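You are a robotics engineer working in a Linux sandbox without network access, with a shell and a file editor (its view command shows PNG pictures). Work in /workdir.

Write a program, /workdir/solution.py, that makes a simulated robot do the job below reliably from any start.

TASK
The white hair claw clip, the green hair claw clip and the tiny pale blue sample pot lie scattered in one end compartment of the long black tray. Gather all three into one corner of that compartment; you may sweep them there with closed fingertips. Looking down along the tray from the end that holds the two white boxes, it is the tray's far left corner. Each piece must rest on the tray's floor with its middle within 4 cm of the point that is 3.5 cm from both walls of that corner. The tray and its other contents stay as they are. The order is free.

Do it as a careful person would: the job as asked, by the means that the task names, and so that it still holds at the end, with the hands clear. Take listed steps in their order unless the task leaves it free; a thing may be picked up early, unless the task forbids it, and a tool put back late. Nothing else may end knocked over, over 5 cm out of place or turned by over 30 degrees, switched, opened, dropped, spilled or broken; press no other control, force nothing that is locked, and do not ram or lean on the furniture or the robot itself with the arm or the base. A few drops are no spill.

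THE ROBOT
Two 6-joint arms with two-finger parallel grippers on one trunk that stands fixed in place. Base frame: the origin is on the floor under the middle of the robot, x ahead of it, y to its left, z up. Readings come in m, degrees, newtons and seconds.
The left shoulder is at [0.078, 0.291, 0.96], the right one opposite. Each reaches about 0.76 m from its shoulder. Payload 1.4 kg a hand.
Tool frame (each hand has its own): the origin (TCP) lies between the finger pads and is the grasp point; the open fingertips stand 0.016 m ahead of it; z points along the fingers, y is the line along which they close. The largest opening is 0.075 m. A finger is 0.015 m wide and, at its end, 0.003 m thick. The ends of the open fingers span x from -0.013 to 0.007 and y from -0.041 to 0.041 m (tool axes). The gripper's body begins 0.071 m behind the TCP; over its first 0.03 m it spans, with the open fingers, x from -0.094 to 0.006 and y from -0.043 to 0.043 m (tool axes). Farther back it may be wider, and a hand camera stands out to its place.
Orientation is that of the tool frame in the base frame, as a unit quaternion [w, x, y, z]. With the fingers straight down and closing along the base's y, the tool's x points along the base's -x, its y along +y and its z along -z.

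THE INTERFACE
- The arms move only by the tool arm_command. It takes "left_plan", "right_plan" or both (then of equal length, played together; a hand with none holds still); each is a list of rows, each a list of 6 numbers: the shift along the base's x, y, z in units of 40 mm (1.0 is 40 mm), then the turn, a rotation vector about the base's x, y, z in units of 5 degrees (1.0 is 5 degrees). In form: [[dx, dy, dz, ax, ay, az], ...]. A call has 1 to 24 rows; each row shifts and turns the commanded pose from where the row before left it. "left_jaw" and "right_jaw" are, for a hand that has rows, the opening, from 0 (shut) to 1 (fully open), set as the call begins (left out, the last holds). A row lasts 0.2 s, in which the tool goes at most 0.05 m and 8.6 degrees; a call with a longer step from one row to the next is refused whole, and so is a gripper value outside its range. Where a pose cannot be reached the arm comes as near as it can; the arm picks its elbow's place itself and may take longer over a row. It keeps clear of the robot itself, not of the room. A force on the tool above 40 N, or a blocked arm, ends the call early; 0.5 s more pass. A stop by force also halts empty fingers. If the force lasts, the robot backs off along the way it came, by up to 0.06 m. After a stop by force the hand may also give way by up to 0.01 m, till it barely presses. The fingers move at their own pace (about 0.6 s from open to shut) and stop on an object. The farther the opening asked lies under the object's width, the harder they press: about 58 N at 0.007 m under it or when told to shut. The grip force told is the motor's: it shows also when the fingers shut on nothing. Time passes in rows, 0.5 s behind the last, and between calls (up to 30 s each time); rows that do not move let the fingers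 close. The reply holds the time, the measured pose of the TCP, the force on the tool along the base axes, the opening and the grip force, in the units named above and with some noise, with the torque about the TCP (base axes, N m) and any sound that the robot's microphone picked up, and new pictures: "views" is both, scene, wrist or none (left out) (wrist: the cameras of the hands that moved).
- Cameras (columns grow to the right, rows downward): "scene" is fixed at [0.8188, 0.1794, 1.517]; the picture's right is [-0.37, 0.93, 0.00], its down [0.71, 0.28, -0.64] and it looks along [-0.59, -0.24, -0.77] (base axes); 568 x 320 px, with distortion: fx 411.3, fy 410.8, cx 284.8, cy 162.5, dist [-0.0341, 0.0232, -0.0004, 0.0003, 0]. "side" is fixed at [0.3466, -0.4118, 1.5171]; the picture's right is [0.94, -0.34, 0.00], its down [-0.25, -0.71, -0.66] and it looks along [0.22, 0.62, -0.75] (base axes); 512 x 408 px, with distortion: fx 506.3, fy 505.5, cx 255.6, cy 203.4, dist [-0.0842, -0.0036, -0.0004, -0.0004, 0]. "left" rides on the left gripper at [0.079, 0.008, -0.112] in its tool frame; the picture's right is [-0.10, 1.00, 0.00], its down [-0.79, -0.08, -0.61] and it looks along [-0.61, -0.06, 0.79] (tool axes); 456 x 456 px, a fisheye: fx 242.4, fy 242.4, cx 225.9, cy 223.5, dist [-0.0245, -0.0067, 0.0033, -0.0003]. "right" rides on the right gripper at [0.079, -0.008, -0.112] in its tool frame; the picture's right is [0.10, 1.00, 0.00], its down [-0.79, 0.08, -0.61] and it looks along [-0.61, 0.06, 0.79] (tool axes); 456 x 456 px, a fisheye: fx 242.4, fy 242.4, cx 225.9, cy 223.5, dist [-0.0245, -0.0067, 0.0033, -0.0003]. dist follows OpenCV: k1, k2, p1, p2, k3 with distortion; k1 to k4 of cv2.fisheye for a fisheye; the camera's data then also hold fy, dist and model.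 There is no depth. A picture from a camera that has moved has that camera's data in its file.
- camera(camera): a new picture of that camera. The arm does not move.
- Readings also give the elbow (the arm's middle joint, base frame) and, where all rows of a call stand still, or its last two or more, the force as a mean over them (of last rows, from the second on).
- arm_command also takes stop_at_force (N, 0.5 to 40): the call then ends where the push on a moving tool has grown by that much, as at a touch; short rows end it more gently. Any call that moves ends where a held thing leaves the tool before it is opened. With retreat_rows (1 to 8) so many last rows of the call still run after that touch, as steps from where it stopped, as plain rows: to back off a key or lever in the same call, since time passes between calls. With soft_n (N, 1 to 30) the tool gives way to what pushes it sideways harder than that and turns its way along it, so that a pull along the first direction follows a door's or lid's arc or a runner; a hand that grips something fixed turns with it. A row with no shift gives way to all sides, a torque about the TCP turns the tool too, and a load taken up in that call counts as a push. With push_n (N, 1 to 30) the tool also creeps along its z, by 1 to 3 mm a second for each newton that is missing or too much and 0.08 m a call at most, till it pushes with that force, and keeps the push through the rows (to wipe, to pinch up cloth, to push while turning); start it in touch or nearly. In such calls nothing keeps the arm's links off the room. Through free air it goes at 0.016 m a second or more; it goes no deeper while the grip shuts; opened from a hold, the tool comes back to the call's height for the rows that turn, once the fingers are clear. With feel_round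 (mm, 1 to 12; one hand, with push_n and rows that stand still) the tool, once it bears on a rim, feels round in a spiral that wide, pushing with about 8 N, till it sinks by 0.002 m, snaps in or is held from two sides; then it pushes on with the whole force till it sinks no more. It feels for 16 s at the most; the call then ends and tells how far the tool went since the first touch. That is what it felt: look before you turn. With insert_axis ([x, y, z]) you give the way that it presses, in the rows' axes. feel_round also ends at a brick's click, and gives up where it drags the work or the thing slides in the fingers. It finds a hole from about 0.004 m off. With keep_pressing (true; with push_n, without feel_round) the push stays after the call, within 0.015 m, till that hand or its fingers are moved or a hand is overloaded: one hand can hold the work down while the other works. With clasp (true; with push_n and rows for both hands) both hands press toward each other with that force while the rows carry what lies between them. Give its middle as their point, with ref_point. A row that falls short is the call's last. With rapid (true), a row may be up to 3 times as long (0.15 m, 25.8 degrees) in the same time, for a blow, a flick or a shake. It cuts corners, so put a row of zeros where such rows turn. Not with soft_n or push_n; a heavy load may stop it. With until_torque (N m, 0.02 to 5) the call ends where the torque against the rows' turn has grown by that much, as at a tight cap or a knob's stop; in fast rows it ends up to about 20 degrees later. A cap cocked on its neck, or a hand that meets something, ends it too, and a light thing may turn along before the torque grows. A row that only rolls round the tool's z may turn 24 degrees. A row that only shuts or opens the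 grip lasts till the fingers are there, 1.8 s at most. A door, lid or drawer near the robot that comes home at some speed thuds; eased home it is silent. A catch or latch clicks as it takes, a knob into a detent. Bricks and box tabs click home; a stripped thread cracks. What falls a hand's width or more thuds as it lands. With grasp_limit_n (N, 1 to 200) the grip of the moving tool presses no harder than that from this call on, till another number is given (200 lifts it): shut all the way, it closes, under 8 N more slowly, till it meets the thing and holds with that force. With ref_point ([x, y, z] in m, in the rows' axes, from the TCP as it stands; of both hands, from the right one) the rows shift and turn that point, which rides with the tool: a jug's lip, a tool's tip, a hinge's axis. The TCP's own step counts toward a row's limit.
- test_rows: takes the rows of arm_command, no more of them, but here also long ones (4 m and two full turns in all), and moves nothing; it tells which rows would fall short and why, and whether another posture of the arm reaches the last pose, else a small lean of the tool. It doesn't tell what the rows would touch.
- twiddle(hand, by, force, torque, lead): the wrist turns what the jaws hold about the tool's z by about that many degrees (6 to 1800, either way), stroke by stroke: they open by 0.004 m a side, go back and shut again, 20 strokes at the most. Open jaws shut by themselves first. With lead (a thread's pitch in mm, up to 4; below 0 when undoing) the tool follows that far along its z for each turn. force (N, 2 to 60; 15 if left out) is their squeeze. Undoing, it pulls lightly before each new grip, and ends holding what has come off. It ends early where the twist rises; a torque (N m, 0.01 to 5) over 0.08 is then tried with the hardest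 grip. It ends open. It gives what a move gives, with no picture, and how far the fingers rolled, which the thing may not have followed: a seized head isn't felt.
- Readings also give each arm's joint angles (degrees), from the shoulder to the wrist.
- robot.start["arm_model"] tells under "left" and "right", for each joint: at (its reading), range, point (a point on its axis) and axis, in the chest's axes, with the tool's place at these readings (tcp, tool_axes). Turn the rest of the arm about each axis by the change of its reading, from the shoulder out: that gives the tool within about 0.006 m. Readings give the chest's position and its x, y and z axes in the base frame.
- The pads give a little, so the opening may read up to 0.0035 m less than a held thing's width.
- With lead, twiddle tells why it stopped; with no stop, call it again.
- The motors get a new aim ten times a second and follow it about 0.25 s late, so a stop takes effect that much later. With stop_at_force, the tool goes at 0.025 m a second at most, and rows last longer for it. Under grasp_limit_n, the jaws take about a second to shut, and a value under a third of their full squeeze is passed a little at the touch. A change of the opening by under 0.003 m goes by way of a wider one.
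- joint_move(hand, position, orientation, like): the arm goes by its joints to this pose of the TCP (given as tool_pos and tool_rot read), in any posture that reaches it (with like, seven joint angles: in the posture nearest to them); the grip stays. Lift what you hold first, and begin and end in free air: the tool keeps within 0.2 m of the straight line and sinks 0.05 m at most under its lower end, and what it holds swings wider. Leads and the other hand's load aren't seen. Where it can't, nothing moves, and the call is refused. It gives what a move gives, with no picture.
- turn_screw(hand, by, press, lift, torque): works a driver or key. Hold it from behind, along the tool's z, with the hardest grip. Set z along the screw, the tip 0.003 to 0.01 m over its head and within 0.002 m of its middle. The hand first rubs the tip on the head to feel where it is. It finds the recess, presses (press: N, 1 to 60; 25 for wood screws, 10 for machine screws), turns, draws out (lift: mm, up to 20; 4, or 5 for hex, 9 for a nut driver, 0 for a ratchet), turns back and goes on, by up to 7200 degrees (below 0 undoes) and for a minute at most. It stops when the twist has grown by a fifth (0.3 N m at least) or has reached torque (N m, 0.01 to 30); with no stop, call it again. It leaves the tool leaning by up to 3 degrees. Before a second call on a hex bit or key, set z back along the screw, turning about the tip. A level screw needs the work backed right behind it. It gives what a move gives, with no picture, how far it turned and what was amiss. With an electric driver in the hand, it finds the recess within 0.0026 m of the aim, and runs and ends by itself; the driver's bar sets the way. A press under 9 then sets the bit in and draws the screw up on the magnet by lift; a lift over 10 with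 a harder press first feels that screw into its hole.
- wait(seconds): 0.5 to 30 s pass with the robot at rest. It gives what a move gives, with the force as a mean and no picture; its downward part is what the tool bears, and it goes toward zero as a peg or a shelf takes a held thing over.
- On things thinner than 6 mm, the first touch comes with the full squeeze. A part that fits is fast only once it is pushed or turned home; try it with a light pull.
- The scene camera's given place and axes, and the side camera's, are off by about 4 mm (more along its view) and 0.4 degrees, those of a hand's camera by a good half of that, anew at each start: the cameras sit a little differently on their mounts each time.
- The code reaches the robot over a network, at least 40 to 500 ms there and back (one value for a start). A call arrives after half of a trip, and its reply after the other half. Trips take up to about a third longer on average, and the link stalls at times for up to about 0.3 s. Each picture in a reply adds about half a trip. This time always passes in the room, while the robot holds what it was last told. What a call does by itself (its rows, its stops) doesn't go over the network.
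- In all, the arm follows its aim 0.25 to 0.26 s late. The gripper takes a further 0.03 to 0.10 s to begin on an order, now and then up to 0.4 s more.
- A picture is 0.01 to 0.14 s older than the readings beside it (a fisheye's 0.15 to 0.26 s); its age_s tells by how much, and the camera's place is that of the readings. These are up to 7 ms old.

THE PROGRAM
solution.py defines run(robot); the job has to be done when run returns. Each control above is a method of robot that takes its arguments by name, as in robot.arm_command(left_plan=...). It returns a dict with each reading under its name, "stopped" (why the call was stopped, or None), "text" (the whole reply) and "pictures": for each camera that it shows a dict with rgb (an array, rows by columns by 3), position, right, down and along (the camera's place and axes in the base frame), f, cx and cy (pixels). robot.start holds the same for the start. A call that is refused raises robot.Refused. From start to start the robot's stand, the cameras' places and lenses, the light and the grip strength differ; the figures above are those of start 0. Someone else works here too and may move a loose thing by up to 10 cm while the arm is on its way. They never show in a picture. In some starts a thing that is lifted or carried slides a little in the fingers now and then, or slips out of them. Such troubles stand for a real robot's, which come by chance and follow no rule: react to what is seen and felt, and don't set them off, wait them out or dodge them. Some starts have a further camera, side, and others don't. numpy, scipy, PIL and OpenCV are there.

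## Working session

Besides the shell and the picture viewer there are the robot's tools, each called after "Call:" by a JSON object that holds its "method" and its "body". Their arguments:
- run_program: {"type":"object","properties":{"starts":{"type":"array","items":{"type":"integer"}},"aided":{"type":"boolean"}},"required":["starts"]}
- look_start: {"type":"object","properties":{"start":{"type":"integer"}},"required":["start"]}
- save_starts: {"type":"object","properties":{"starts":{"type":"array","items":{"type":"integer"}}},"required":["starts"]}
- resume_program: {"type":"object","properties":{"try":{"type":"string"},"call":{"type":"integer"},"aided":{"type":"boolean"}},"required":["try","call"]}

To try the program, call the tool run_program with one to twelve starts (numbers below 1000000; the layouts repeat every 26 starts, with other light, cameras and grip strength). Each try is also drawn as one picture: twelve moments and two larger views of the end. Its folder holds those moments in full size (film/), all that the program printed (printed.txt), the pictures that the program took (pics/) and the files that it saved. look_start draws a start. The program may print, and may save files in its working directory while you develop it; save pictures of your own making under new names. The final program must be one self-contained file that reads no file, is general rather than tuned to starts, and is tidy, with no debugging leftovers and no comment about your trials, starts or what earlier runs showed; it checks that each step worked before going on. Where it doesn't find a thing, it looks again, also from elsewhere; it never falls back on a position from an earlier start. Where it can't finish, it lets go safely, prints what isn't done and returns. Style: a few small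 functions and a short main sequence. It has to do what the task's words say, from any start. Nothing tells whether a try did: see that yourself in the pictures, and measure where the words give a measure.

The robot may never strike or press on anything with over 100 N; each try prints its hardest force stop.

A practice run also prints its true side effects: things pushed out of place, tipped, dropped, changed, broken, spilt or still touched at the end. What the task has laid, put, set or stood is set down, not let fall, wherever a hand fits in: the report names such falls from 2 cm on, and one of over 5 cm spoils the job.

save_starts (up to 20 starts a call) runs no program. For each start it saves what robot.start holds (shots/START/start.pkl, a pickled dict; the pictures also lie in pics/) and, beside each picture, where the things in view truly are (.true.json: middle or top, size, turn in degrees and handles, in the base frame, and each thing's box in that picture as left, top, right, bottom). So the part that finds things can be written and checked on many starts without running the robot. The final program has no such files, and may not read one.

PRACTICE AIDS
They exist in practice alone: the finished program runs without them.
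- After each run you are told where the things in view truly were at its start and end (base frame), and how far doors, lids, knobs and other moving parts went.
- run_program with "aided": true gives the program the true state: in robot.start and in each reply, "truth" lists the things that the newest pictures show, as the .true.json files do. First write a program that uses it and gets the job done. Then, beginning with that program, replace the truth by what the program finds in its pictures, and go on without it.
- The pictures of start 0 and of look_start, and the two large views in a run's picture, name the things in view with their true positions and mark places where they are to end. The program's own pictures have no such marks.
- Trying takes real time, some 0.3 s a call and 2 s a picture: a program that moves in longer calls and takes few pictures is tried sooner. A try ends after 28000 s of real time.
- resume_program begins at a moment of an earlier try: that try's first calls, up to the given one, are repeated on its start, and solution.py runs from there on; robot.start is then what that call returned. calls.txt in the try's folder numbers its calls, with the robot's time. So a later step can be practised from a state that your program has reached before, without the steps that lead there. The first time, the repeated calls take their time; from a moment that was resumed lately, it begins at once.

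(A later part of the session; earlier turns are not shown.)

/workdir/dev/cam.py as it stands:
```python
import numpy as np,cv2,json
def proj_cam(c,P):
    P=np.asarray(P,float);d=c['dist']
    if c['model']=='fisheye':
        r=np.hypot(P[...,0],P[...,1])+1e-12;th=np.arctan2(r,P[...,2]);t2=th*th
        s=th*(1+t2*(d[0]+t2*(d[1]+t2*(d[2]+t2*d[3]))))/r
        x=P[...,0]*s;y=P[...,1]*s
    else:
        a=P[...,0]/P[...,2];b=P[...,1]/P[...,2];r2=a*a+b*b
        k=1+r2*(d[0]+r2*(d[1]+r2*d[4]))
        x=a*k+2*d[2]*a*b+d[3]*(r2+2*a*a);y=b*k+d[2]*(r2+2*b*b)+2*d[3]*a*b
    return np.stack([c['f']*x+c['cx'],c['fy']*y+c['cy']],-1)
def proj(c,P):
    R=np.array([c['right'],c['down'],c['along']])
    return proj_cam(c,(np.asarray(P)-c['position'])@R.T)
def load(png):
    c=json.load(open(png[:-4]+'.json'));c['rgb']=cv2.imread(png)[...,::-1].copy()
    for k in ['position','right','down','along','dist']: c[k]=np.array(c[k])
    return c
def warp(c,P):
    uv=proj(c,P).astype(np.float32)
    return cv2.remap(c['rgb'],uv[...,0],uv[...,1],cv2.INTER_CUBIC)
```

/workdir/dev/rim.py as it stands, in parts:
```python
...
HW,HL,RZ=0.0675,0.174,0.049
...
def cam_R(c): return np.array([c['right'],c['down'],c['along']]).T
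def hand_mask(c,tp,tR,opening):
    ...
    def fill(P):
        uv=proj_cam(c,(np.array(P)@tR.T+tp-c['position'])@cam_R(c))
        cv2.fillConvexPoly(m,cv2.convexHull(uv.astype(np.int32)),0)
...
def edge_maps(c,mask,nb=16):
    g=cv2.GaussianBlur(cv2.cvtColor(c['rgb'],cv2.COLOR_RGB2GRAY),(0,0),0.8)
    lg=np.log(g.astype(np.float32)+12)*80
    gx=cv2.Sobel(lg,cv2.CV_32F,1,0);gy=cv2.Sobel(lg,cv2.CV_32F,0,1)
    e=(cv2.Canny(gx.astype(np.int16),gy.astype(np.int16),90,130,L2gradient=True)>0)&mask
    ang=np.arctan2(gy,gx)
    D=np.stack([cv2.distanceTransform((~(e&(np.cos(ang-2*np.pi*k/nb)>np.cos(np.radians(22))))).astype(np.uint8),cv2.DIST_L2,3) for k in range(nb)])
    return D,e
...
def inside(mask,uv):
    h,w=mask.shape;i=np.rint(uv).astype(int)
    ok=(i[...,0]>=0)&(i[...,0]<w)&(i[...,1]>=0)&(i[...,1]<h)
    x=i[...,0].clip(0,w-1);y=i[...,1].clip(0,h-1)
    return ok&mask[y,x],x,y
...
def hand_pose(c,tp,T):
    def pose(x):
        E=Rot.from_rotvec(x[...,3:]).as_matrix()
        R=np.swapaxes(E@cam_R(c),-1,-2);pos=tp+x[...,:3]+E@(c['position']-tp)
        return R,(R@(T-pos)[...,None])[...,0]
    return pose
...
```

View /workdir/pics/z.png

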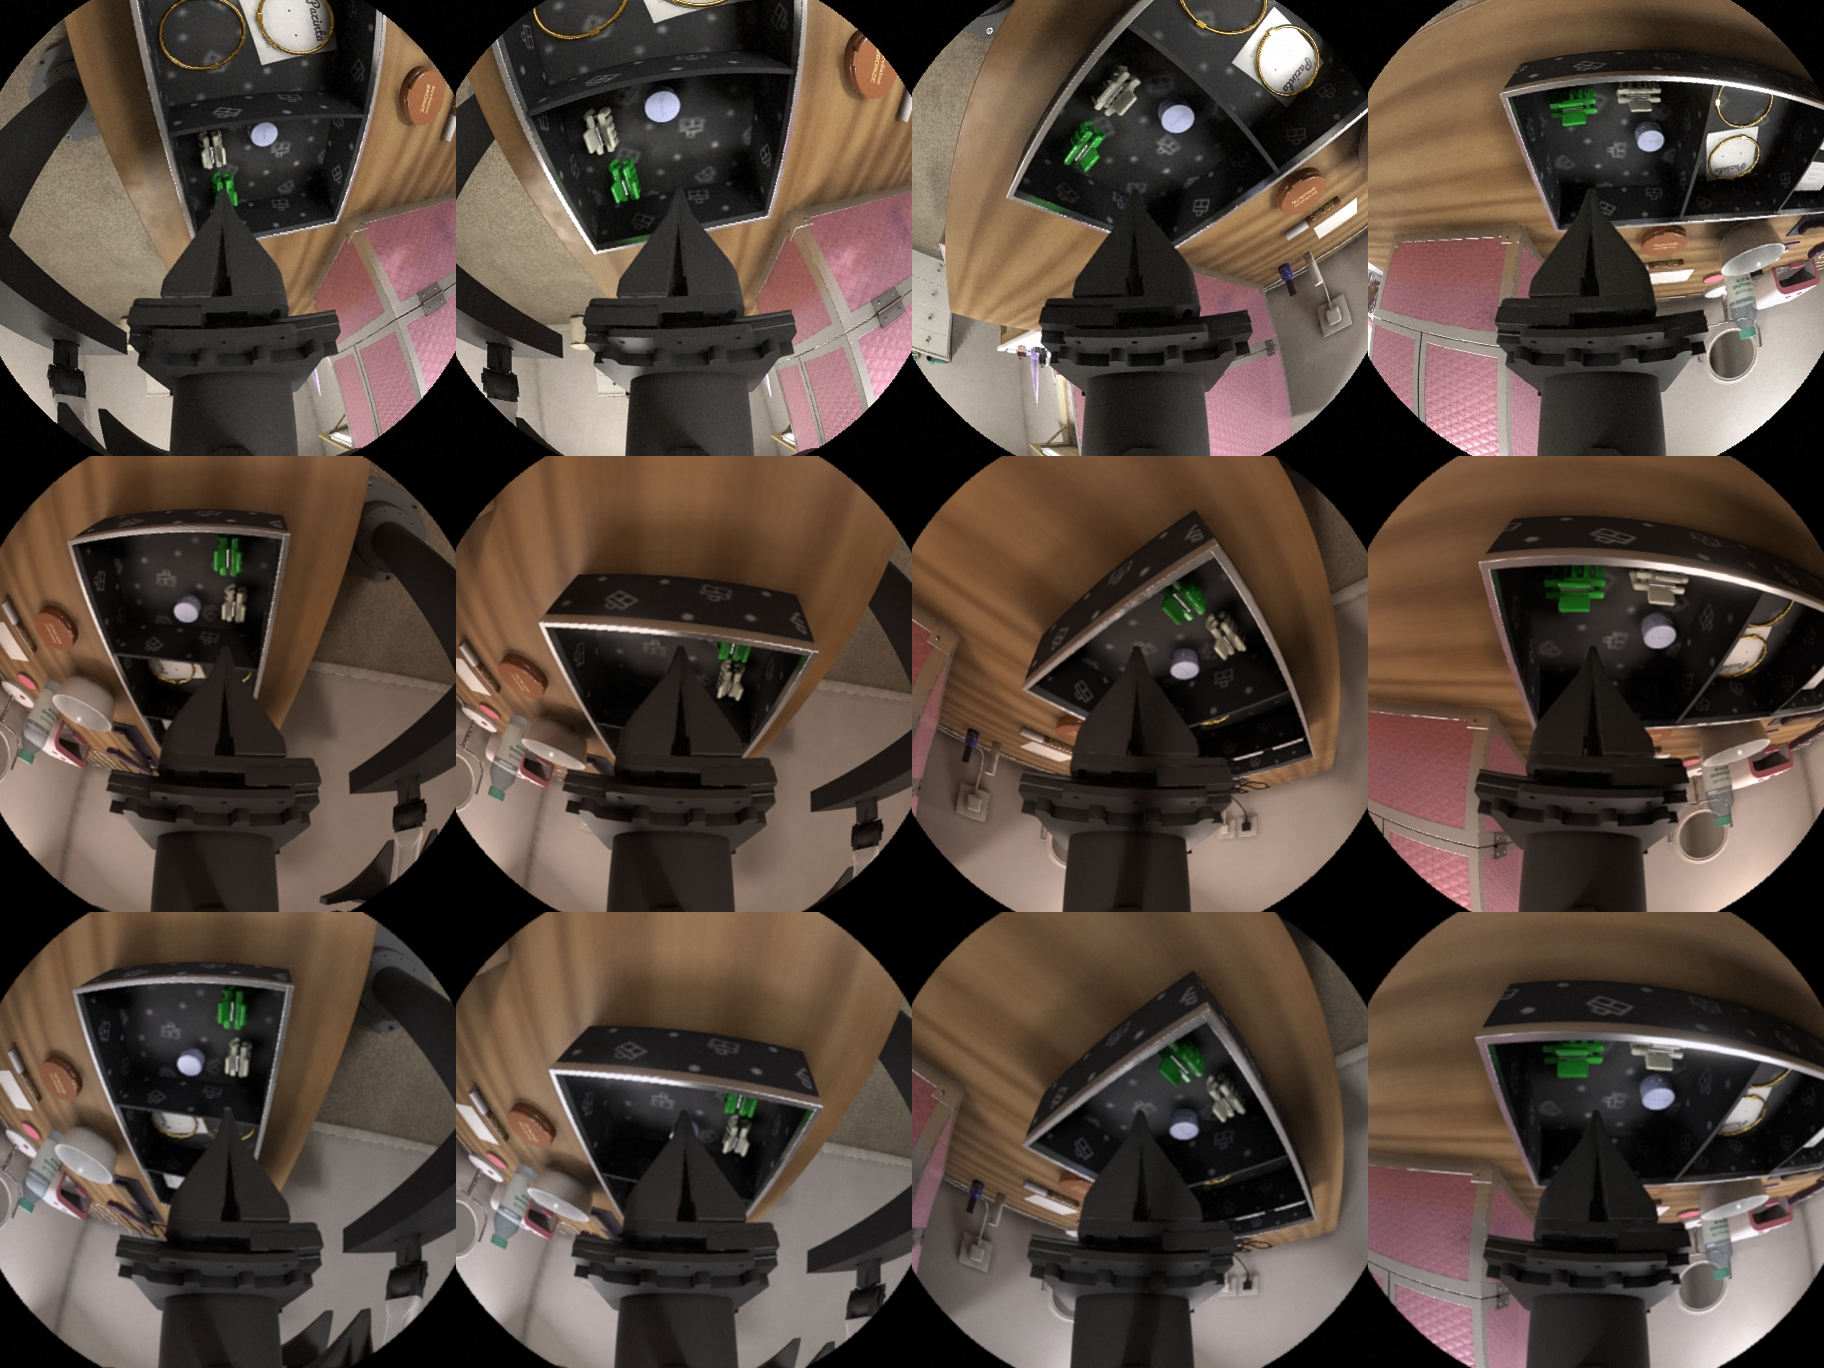

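```bash
cd /workdir; cat > dev/rim2.py <<'E'
import numpy as np,cv2,json,pickle
from scipy.spatial.transform import Rotation as Rot
from scipy.optimize import least_squares
from scipy import ndimage
from cam import proj_cam
from rim import cam_R,edge_maps,inside,hand_pose
G0=dict(HW=0.0675,HL=0.174,OW=0.071,OL=0.1775,OZ=-0.003,LIP=0.044,DY=-0.0635,DZ=0.042)
def edges(g):
    # rows: point, tangent, bright dir, kind, two wall normals
    out=[]
    def seg(a,b,bright,kind,n):
        a=np.array(a,float);b=np.array(b,float);t=(b-a)/np.linalg.norm(b-a)
        for u in (np.arange(n)+1)/(n+1): out.append(np.r_[a+u*(b-a),t,bright,kind])
    for s in(-1,1):
        seg([s*g['HW'],-g['HL'],.049],[s*g['HW'],g['HL'],.049],[s,0,0],0,60)
        seg([-g['HW'],s*g['HL'],.049],[g['HW'],s*g['HL'],.049],[0,s,0],0,26)
        seg([s*g['OW'],-g['OL'],g['OZ']],[s*g['OW'],g['OL'],g['OZ']],[s,0,0],1,50)
        seg([-g['OW'],s*g['OL'],g['OZ']],[g['OW'],s*g['OL'],g['OZ']],[0,s,0],1,22)
        seg([s*.0715,-.178,g['LIP']],[s*.0715,.178,g['LIP']],[-s,0,0],2,30)
        seg([-.0715,s*.178,g['LIP']],[.0715,s*.178,g['LIP']],[0,-s,0],2,14)
        for r in(-1,1): seg([s*g['OW'],r*g['OL'],0],[s*g['OW'],r*g['OL'],.044],[s,r,0],3,8)
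    seg([-g['HW'],g['DY'],g['DZ']],[g['HW'],g['DY'],g['DZ']],[0,1,0],4,20)
    return np.array(out)
def hand_mask(c,tp,tR,opening):
    m=np.zeros(c['rgb'].shape[:2],np.uint8)
    cv2.circle(m,(int(c['cx']),int(c['cy'])),int(c['f']*1.06),1,-1)
    def fill(P):
        uv=proj_cam(c,(np.array(P)@tR.T+tp-c['position'])@cam_R(c))
        cv2.fillConvexPoly(m,cv2.convexHull(uv.astype(np.int32)),0)
    o=opening/2
    for s in(-1,1):
        fill([[x,s*(o+y),z] for x,y,z in[(0.008,-0.004,0.022),(0.008,0.006,0.022),(0.008,0.028,-0.045),(0.008,0.028,-0.075),(-0.06,-0.004,-0.05),(0.008,-0.004,-0.075)]])
    for y0 in np.arange(-0.04,0.04,0.02):
        fill([[x,y,z] for x,z in[(0.006,-0.06),(0.0,-0.1),(-0.01,-0.15)] for y in(y0,y0+0.02)])
    return m>0
def view(c,E,R,t):
    Rt=np.swapaxes(R,-1,-2);P=E[:,:3]@Rt+t[...,None,:]
    uv=proj_cam(c,P);d=proj_cam(c,P+0.001*E[:,3:6]@Rt)-uv
    n=np.stack([-d[...,1],d[...,0]],-1);n/=np.linalg.norm(n,axis=-1,keepdims=True)
    b=proj_cam(c,P+0.001*E[:,6:9]@Rt)-uv
    return uv,n*np.sign((n*b).sum(-1,keepdims=True))
def facing(E,R,t):
    eye=-R.T@t;k=E[:,9];d=(eye-E[:,:3])*np.sign(E[:,:3])
    out=((eye-E[:,:3])*E[:,6:9]).sum(1)
    return (k==0)|((k==1)&(out>0.015))|((k==2)&(out<-0.015))|((k==3)&(np.maximum(d[:,0],d[:,1])>0.015)&(np.minimum(d[:,0],d[:,1])<0))|((k==4)&(out<-0.01))
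E0=edges(G0)
def measure(c,g,mask,E,R,t,r):
    uv,n=view(c,E,R,t);vis=inside(mask,uv)[0]&facing(E,R,t)
    s=np.arange(-r-0.5,r+0.51,0.5);tn=n[:,::-1]*[1,-1]
    Q=uv[:,None,None]+s[:,None,None]*n[:,None,None]+np.array([-1.5,0,1.5])[:,None]*tn[:,None,None]
    prof=ndimage.map_coordinates(g,[Q[...,1],Q[...,0]],order=3,mode='nearest').mean(-1)
    dp=prof[:,2:]-prof[:,:-2];k=dp.argmax(1);ok=vis&(dp.max(1)>2.5)&(k>0)&(k<dp.shape[1]-1)
    kk=k.clip(1,dp.shape[1]-2);i=np.arange(len(k));a,b,cc=dp[i,kk-1],dp[i,kk],dp[i,kk+1]
    off=s[kk+1]+0.25*(a-cc)/np.minimum(a-2*b+cc,-1e-6)
    return uv+np.where(ok,off,0)[:,None]*n,n,ok,vis
def fit(c,mask,pose,sig,E=E0,x0=None,rng=np.random.default_rng(0),kinds=(0,1,3)):
    x=x0
    if x0 is None:
        D,e=edge_maps(c,mask);nb=len(D)
        X=rng.normal(size=(2500,len(sig)))*sig
        Ec=E[facing(E,*pose(0*sig))&np.isin(E[:,9],(0,1,3))][::3]
        for it,cap in enumerate([20,15,12,9,7,5,4,3]):
            uv,n=view(c,Ec,*pose(X));ok,ix,iy=inside(mask,uv)
            b=np.rint(np.arctan2(n[...,1],n[...,0])/2/np.pi*nb).astype(int)%nb
            cost=np.where(ok,np.minimum(D[b,iy,ix]/cap,1),0.6).mean(1)+0.002*((X/sig)**2).sum(1)
            B=X[np.argsort(cost)[:40]]
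            X=B[rng.integers(40,size=600)]+0.6*(B[rng.integers(40,size=600)]-B[rng.integers(40,size=600)]);X[:40]=B
        x=B[0]
    g=cv2.GaussianBlur(cv2.cvtColor(c['rgb'],cv2.COLOR_RGB2GRAY).astype(np.float32),(0,0),0.6)
    for r in[5,3,2.5]:
        hit,n,ok,vis=measure(c,g,mask,E,*pose(x),r);use=ok&np.isin(E[:,9],kinds)
        def dist(x):
            R,t=pose(x);return((proj_cam(c,E[:,:3]@R.T+t)-hit)*n).sum(1)
        def res(x):
            d=dist(x)[use]/0.5
            return np.r_[np.sign(d)*np.sqrt(np.log1p(d*d)),0.5*x/sig]
        sol=least_squares(res,x,x_scale=sig);x=sol.x
    return dict(x=x,ok=ok,d=dist(x),hit=hit,n=n,vis=vis,sd=np.sqrt(np.diag(np.linalg.inv(sol.jac.T@sol.jac))),g=g)
def draw(c,pose,f,mask,E=E0,s=2):
    im=(255*(c['rgb'][...,::-1]/255.)**.6).astype(np.uint8);im[~mask]//=2;im=cv2.resize(im,None,fx=s,fy=s)
    for u,o,v in zip(view(c,E,*pose(f['x']))[0],f['ok']&(abs(f['d'])<1),f['vis']):
        if v: cv2.circle(im,tuple(np.rint((u+.5)*s-.5).astype(int)),1,(0,255,0) if o else (0,0,255),-1)
    return im
E
cat > dev/t3.py <<'E'
import sys;sys.path.insert(0,'dev')
from rim2 import *
np.set_printoptions(precision=1,suppress=True,linewidth=160)
SIG=np.r_[[0.008]*3,[0.06]*3]
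ims=[];V=[]
for run,h,T in[('004_start0','left',[.5,.15,.803]),('004_start2','right',[.55,.05,.803]),('004_start3','right',[.5,.1,.803])]:
    L=pickle.load(open(f'runs/{run}/log.pkl','rb'))
    for k,l in enumerate(L):
        d=l['d'];c=d['pictures'][h];tp=np.array(d[h+'_tool_pos']);tR=Rot.from_quat(d[h+'_tool_rot'],scalar_first=True).as_matrix()
        mask=hand_mask(c,tp,tR,d[h+'_opening']);tip=tp+0.016*tR[:,2];pose=hand_pose(c,tip,np.array(T))
        f=fit(c,mask,pose,SIG);V.append((run,k,c,tip,np.array(T),mask,f,d,h))
        if k in(3,7,19): ims.append(draw(c,pose,f,mask)[:640,100:800])
pickle.dump(V,open('dev/V.pkl','wb'))
for kind in range(5):
    dd=np.concatenate([v[6]['d'][v[6]['ok']&(E0[:,9]==kind)] for v in V]);print(kind,len(dd),sum((v[6]['vis']&(E0[:,9]==kind)).sum() for v in V),np.percentile(dd,[10,50,90]))
cv2.imwrite('pics/z.png',np.vstack([np.hstack(ims[:3]),np.hstack(ims[3:6])]))
E
python3 dev/t3.py
```

```text
0 10061 10442 [-0.3  0.   0.3]
1 3137 3256 [-0.3  0.   0.4]
2 1396 1798 [-1.7  0.8  1.6]
3 969 1009 [-0.7 -0.2  0.5]
4 96 1037 [-1.5 -0.1  1.6]
```

View /workdir/pics/z.png

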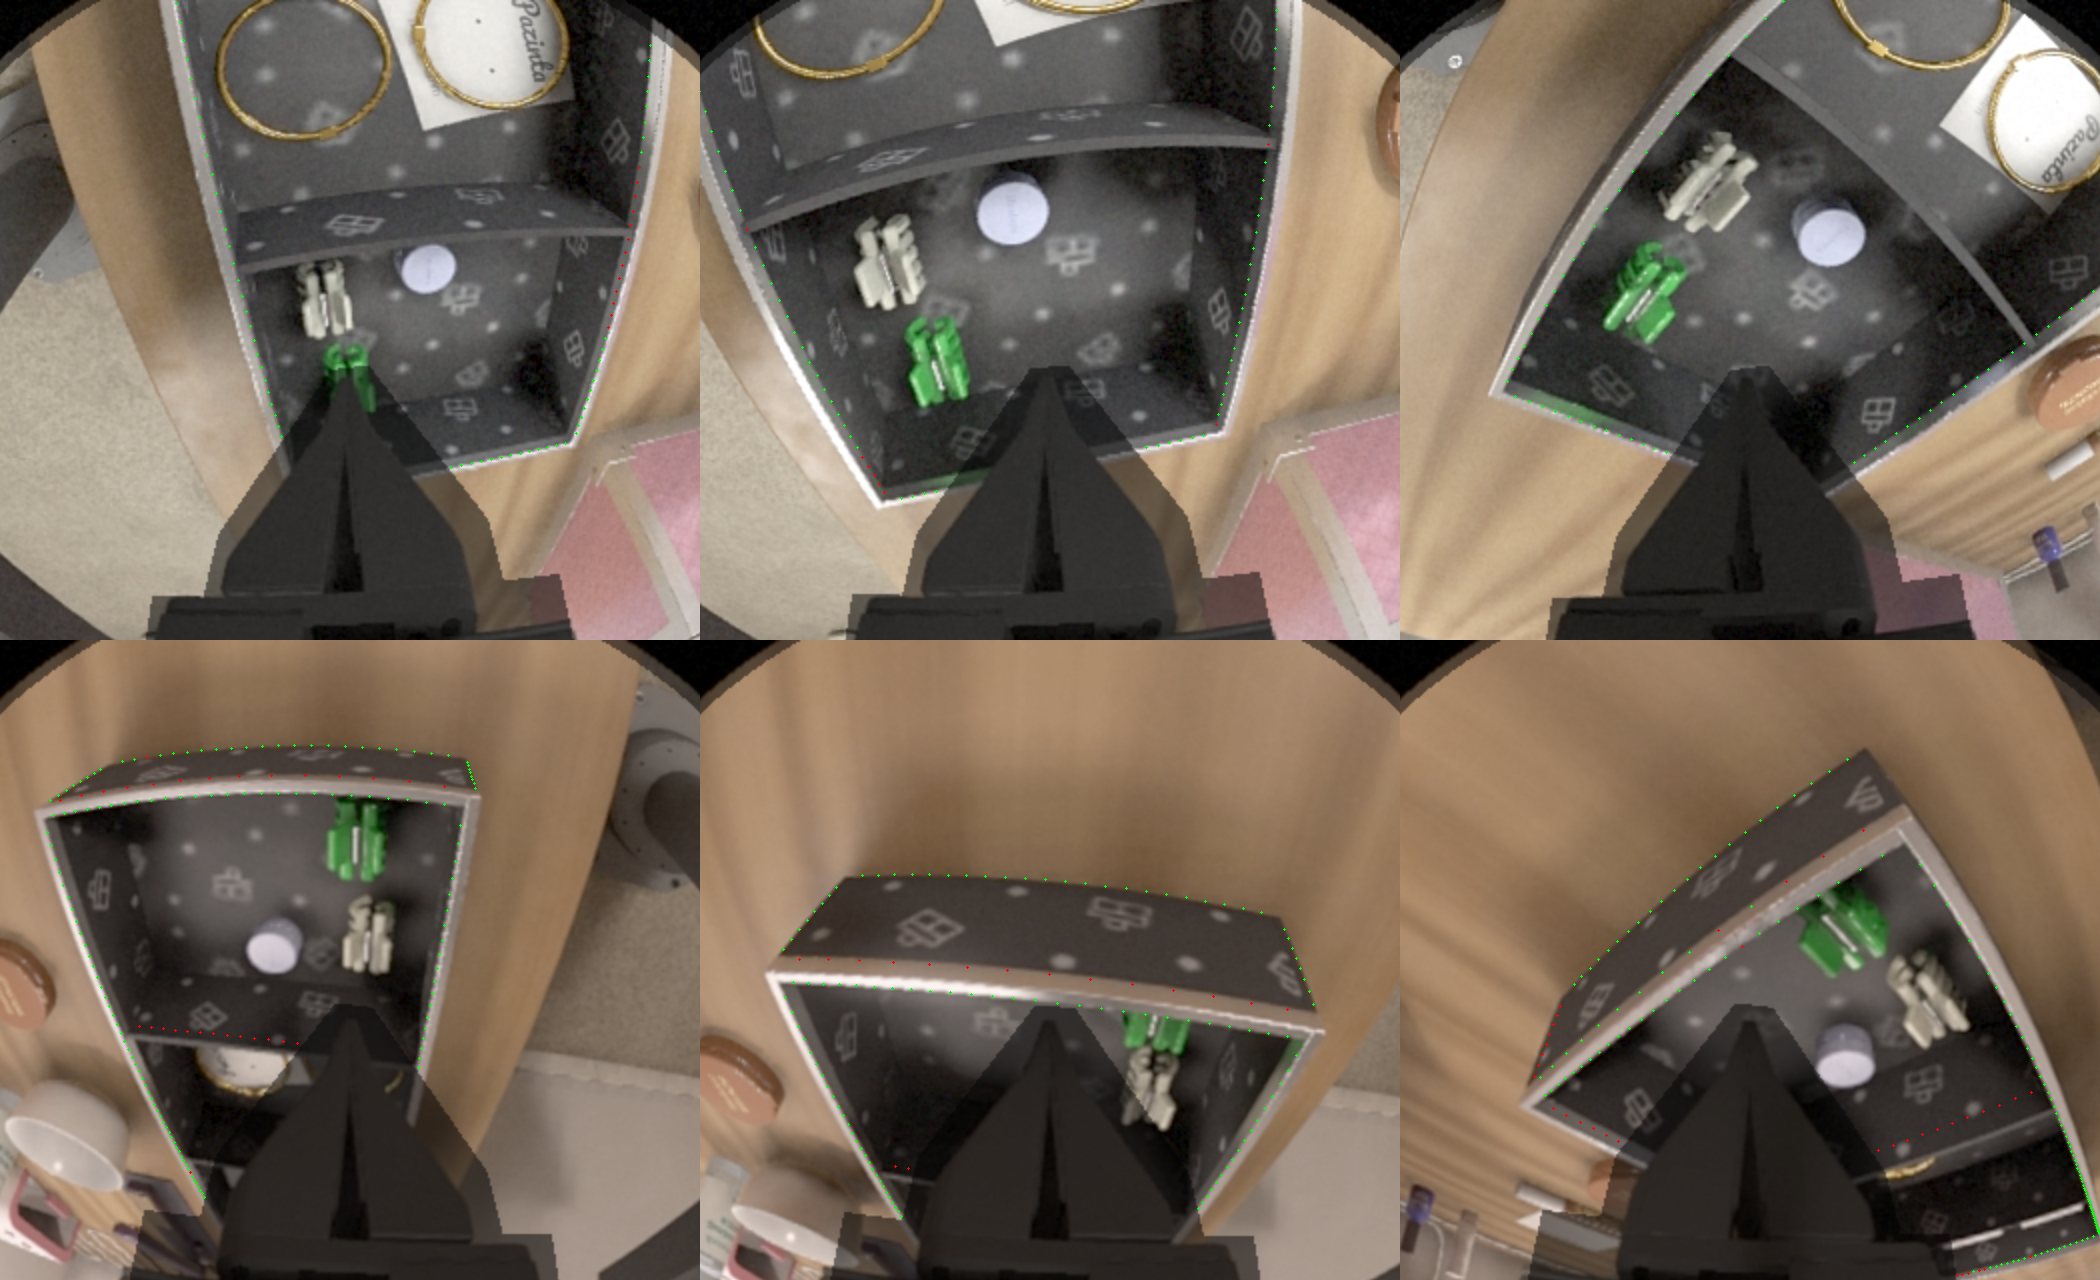

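```bash
cd /workdir; cat > dev/t4.py <<'E'
import sys;sys.path.insert(0,'dev')
from rim2 import *
import rim2
np.set_printoptions(precision=1,suppress=True,linewidth=160)
SIG=np.r_[[0.008]*3,[0.06]*3]
V=pickle.load(open('dev/V.pkl','rb'))
g=dict(G0,DZ=0.046,DY=-0.061,LIP=0.045);keys=list(g)
of=rim2.facing
rim2.facing=lambda E,R,t: of(E,R,t)|(E[:,9]==4)
X=[v[6]['x'] for v in V]
for it in range(6):
    E=edges(g);dE=[edges(dict(g,**{k:g[k]+1e-4})) for k in keys]
    H=np.zeros((len(keys),)*2);b=np.zeros(len(keys));F=[]
    for i,(run,k,c,tip,T,mask,f,d,h) in enumerate(V):
        pose=hand_pose(c,tip,T);f=fit(c,mask,pose,SIG,E,X[i],kinds=(0,1,2,3,4) if it>1 else (0,1,3));X[i]=x=f['x'];F.append(f)
        def dist(x,E):
            R,t=pose(x);return((proj_cam(c,E[:,:3]@R.T+t)-f['hit'])*f['n']).sum(1)[f['ok']]
        r=dist(x,E);w=1/(1+(r/(0.5 if it>1 else 1.5))**2)
        Jx=np.array([(dist(x+1e-5*e,E)-r)/1e-5 for e in np.eye(6)]).T;Jg=np.array([(dist(x,e)-r)/1e-4 for e in dE]).T
        A=Jx.T@(w[:,None]*Jx)+np.diag(0.05/SIG**2);B=Jx.T@(w[:,None]*Jg)
        H+=Jg.T@(w[:,None]*Jg)-B.T@np.linalg.solve(A,B);b+=Jg.T@(w*r)-B.T@np.linalg.solve(A,Jx.T@(w*r))
    st=-np.linalg.solve(H,b)
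    for k,s in zip(keys,st): g[k]+=s
    print({k:round(float(v)*1000,2) for k,v in g.items()})
for kind in range(5):
    dd=np.concatenate([f['d'][f['ok']&(E0[:,9]==kind)] for f in F]);print(kind,len(dd),sum((f['vis']&(E0[:,9]==kind)).sum() for f in F),np.percentile(dd,[10,50,90]))
for v,f in zip(V,F):
    if v[0]!='004_start3': print(v[1],(v[3]-v[4])*1000,f['x'][:3]*1000,np.degrees(f['x'][3:]),f['sd'][:3]*1000)
pickle.dump([v[:6]+(f,)+v[7:] for v,f in zip(V,F)],open('dev/V2.pkl','wb'))
E
python3 dev/t4.py
```

```text
{'HW': 68.4, 'HL': 174.65, 'OW': 72.06, 'OL': 177.89, 'OZ': -2.74, 'LIP': 42.74, 'DY': -60.87, 'DZ': 46.3}
{'HW': 68.66, 'HL': 174.98, 'OW': 72.25, 'OL': 178.21, 'OZ': -2.63, 'LIP': 41.65, 'DY': -61.26, 'DZ': 46.54}
{'HW': 68.37, 'HL': 174.82, 'OW': 71.93, 'OL': 178.08, 'OZ': -2.36, 'LIP': 41.85, 'DY': -61.73, 'DZ': 46.63}
{'HW': 68.18, 'HL': 174.73, 'OW': 71.74, 'OL': 177.98, 'OZ': -2.23, 'LIP': 41.99, 'DY': -61.99, 'DZ': 46.7}
{'HW': 68.07, 'HL': 174.67, 'OW': 71.64, 'OL': 177.91, 'OZ': -2.17, 'LIP': 42.09, 'DY': -62.1, 'DZ': 46.72}
{'HW': 68.01, 'HL': 174.63, 'OW': 71.59, 'OL': 177.87, 'OZ': -2.14, 'LIP': 42.15, 'DY': -62.16, 'DZ': 46.74}
0 10099 10419 [-0.3  0.   0.3]
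1 3151 3286 [-0.4 -0.   0.2]
2 1487 1827 [-1.6 -0.   0.4]
3 986 1017 [-0.3 -0.   0.4]
4 1199 1593 [-0.3  0.   0.2]
0 [-212.5   18.   189.2] [-0.2  2.3  2.5] [ 2.  -1.8 -0.4] [0.4 1.4 0.7]
1 [ -79.4 -113.4  144.9] [1.7 3.1 4.7] [ 1.6 -1.5 -0.1] [0.2 0.3 0.3]
2 [ -78.  -114.9  144.8] [1.8 2.7 3.8] [ 1.6 -1.5 -0. ] [0.2 0.3 0.3]
3 [ -41.3 -100.    65.5] [1.6 0.9 7.4] [ 3.2 -0.7 -0.6] [0.2 0.2 0.5]
4 [ -0.2 -69.8  92.3] [ 0.2 -0.9  4.1] [ 1.7 -1.3 -0. ] [0.3 0.2 0.1]
5 [ -30.1 -134.5   70.6] [2.  1.  3.2] [ 1.4 -1.7  0.3] [0.2 0.1 0.3]
6 [  -0.1 -136.3   68.2] [ 0.2 -0.4  3.3] [ 1.7 -1.8  0.1] [0.2 0.1 0.1]
7 [   1.  -136.6   47.9] [ 0.4 -0.8  3.4] [ 1.7 -1.8  0.1] [0.1 0.1 0.1]
8 [   1.3 -136.7   29.8] [ 3.1 -5.9  4.5] [ 4.9  1.7 -0. ] [0.2 0.2 0.1]
9 [   7.3 -135.6   25.2] [-1.6  5.2  6.5] [ 1.6 -1.4 -0. ] [0.1 0.2 0.1]
10 [  15.6 -135.8   26. ] [ 0.5 -3.   5. ] [ 3.4  2.7 -1.6] [0.2 0.2 0.2]
11 [   5.7 -131.3   11. ] [-1.5  2.4  5.4] [ 1.8 -1.4  0. ] [0.1 0.1 0.1]
12 [   0.3 -131.5   15.1] [-0.4  3.   5.4] [ 1.7 -1.4  0.2] [0.1 0.1 0.1]
13 [  -2.1 -131.3   27.9] [ 2.1 -0.3  3. ] [ 5.1 -1.3  0. ] [0.2 0.2 0.2]
14 [  -0.3 -132.5   65.7] [1.3 1.4 2.5] [ 1.7 -1.8  0.3] [0.2 0.1 0.1]
15 [ -41.5 -101.    63.6] [-2.5  7.6  8.9] [ 1.7 -2.1 -0.5] [0.1 0.5 0.2]
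16 [ -0.4 -70.4  93.9] [-1.1  7.4 10.6] [ 1.9 -1.4 -0.1] [0.2 0.4 0.3]
17 [ -30.5 -132.5   69.2] [1.7 2.6 3.2] [ 1.6 -1.3 -0.1] [0.1 0.1 0.2]
18 [  -0.5 -136.1   69.3] [-0.1 -0.6  4.6] [ 4.  -1.1 -0.1] [0.1 0.1 0.1]
19 [   0.8 -136.7   47.2] [-0.9  8.  10.1] [ 2.  -1.3 -0.1] [0.1 0.3 0.2]
20 [   1.4 -137.    30. ] [-0.5  0.7  9.7] [ 1.9 -1.5 -0.1] [0.1 0.1 0.1]
21 [   8.4 -136.1   26.2] [-0.1  0.5  9.4] [ 1.9 -1.3 -0.1] [0.1 0.1 0.1]
22 [  16.4 -136.2   26.2] [0.3 0.4 9.3] [ 1.9 -1.2 -0.2] [0.1 0.1 0.1]
23 [   6.2 -131.7   12. ] [0.8 2.5 8.6] [ 2.  -1.  -0.1] [0.1 0.1 0.1]
24 [   0.1 -131.7   13.8] [1.  3.7 8.9] [ 2.  -1.2  0. ] [0.1 0.1 0.1]
25 [  -0.8 -132.1   29. ] [1.  3.1 9. ] [ 2.  -1.2 -0. ] [0.1 0.1 0.1]
26 [   1.5 -133.4   72.1] [1.3 1.5 4. ] [ 4.  -1.   0.1] [0.1 0.1 0.1]
27 [ -41.3 -102.3   65.1] [-0.5  0.6  2.7] [ 2.2 -1.  -0.3] [0.1 0.1 0.1]
28 [ -0.2 -70.4  94. ] [-1.  -0.1  3.5] [ 2.  -0.9 -0.2] [0.1 0.1 0.1]
29 [ -30.4 -133.7   70.1] [0.9 2.9 3. ] [ 2.1 -1.2 -0. ] [0.1 0.1 0.1]
30 [  -0.8 -135.6   69.9] [-4.   3.2  9.7] [ 2.1 -1.9 -0.3] [0.1 0.2 0.3]
31 [   1.2 -137.2   48.7] [-3.6  4.   9.4] [ 2.  -2.1 -0.3] [0.1 0.2 0.3]
32 [   0.9 -137.    29.4] [-3.1  4.   8.9] [ 2.1 -2.3 -0.3] [0.1 0.2 0.2]
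33 [   7.5 -135.3   25.7] [-2.9  4.6  8.9] [ 2.1 -2.1 -0.3] [0.1 0.2 0.2]
34 [  16.5 -136.2   26.2] [-2.8  3.6  9.2] [ 2.2 -2.  -0.3] [0.1 0.2 0.2]
35 [   5.5 -132.3   12.5] [-1.8  7.7  5.5] [ 2.4 -2.  -0.2] [0.1 0.1 0.2]
36 [  -0.5 -130.9   14.5] [-1.1  7.2  7.2] [ 2.3 -2.3 -0. ] [0.1 0.2 0.2]
37 [  -0.7 -131.4   29.3] [-1.7  6.8  7.9] [ 2.2 -2.2 -0.1] [0.1 0.2 0.2]
38 [   0.1 -132.7   67.6] [-2.2  5.7  9. ] [ 2.1 -1.8 -0.1] [0.1 0.2 0.2]
39 [ -74.8 -113.   126.6] [2.2 3.  2.8] [ 1.8 -1.4 -0.1] [0.1 0.3 0.3]
0 [-258.9 -211.   209.2] [-3.3 -3.  -4.4] [ 1.1 -0.6 -2.3] [0.9 0.8 1.4]
1 [ -79.2 -122.2  141.3] [-2.5 -4.  -0.1] [ 1.2  1.1 -2.4] [0.2 0.2 0.4]
2 [ -79.1 -121.8  141.9] [-3.8 -4.4  0.6] [ 1.1  1.2 -2.4] [0.2 0.2 0.4]
3 [ -39.3 -100.8   76.7] [-4.2 -6.   0.1] [ 0.8  2.1 -2.2] [0.2 0.2 0.5]
4 [ -32.7 -135.7   57.7] [-5.  -4.1 -0.1] [ 0.8  2.3 -2.1] [0.2 0.2 0.4]
5 [   0.3 -134.6   69.5] [-4.7 -3.9 -0. ] [ 0.9  2.3 -2. ] [0.2 0.1 0.1]
6 [  -0.7 -135.4   41.5] [-4.8 -3.9 -0. ] [ 0.8  2.2 -2.1] [0.2 0.1 0.1]
7 [   0.2 -135.1   27.6] [-5.  -3.9  0.1] [ 0.9  2.2 -2.1] [0.1 0.1 0.1]
8 [   8.4 -134.7   26.8] [-4.9 -3.9 -0.1] [ 0.8  2.2 -2.2] [0.1 0.1 0.1]
9 [  17.  -134.8   27.3] [-5.1 -3.9  0.1] [ 0.9  2.3 -2.1] [0.1 0.1 0.1]
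10 [   4.6 -138.8   11.3] [-4.3 -5.1 -1. ] [ 0.9  2.3 -2.2] [0.1 0.1 0.1]
11 [  -1.2 -139.4   13.8] [-3.5 -6.7 -0.9] [ 0.9  2.2 -2.4] [0.1 0.1 0.1]
12 [  -1.9 -139.2   28.7] [-3.7 -6.3 -0.6] [ 0.9  2.3 -2.4] [0.1 0.1 0.1]
13 [   1.9 -137.1   75.5] [-3.9 -6.6 -0.1] [ 0.9  2.2 -2.4] [0.3 0.1 0.1]
14 [ -40.7 -103.    61.9] [-3.2 -3.9  0.1] [ 1.   1.9 -2.2] [0.1 0.1 0.2]
15 [ -31.  -135.5   57.1] [-4.2 -1.5 -0.2] [ 1.1  1.7 -2. ] [0.1 0.1 0.2]
16 [   0.3 -133.    68.8] [-4.1 -1.8  0.5] [ 1.3  1.7 -2. ] [0.1 0.1 0.2]
17 [  -2.9 -135.3   35.1] [-3.9 -1.8 -0.1] [ 1.2  1.8 -2. ] [0.1 0.1 0.2]
18 [  -1.3 -134.4   18.6] [-4.9 -2.1  1.7] [ 1.8  2.6 -1.8] [0.1 0.1 0.2]
19 [   9.4 -133.2   27.8] [-4.  -1.6  0.2] [ 1.2  1.8 -2. ] [0.1 0.1 0.1]
20 [  17.6 -133.1   27. ] [-3.7 -1.6  0.1] [ 1.2  1.8 -2. ] [0.  0.1 0.1]
21 [   5.  -136.9   11.6] [-4.1 -3.2 -2.1] [ 1.1  2.1 -2.1] [0.1 0.1 0.1]
22 [  -1.2 -138.2   13.4] [-3.  -4.2 -0.2] [ 1.2  1.9 -2.2] [0.1 0.1 0.1]
23 [  -1.3 -137.8   29.2] [-3.2 -4.1 -0.3] [ 1.2  1.9 -2.3] [0.1 0.1 0.1]
24 [   1.7 -136.6   78.4] [-3.5 -4.4  0.4] [ 1.3  1.6 -2.3] [0.1 0.1 0.2]
25 [ -40.8 -101.5   63.4] [-0.3 -2.7 -0.3] [ 1.2  1.4 -1.9] [0.1 0.1 0.1]
26 [ -31.1 -135.4   58.5] [-1.8 -0.7  0.1] [ 1.2  1.3 -2. ] [0.1 0.1 0.2]
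27 [   1.1 -134.1   69.6] [-3.1 -1.2 -0.4] [ 1.3  1.3 -2. ] [0.1 0.1 0.1]
28 [  -1.  -135.2   39.2] [-1.7 -0.5  0.6] [ 1.2  1.2 -2.1] [0.1 0.1 0.1]
29 [   2.  -133.7   27.6] [-1.8 -0.8  0.7] [ 1.3  1.3 -2. ] [0.1 0.1 0.1]
30 [   8.9 -132.5   25.5] [-1.7 -0.8  0.5] [ 1.3  1.3 -2.1] [0.1 0.1 0.1]
31 [  16.9 -132.7   26. ] [-3.6  1.7  6.6] [ 1.3  0.3 -2.1] [0.1 0.1 0.2]
32 [   4.7 -137.     9.9] [-1.9 -1.  -0.5] [ 1.2  1.4 -2.1] [0.1 0.1 0.1]
33 [  -0.8 -137.5   13.9] [-1.1 -2.6 -0.1] [ 1.2  1.3 -2.3] [0.1 0.1 0.1]
34 [  -2.7 -137.6   28. ] [-1.3 -2.2 -0.2] [ 1.2  1.3 -2.3] [0.1 0.1 0.1]
35 [   1.4 -136.1   78. ] [-1.3 -2.7  0. ] [ 1.3  1.3 -2.2] [0.1 0.1 0.2]
36 [ -79.3 -120.1  132.9] [-3.4 -4.3 -0.7] [ 1.   1.6 -2.4] [0.2 0.3 0.4]
```

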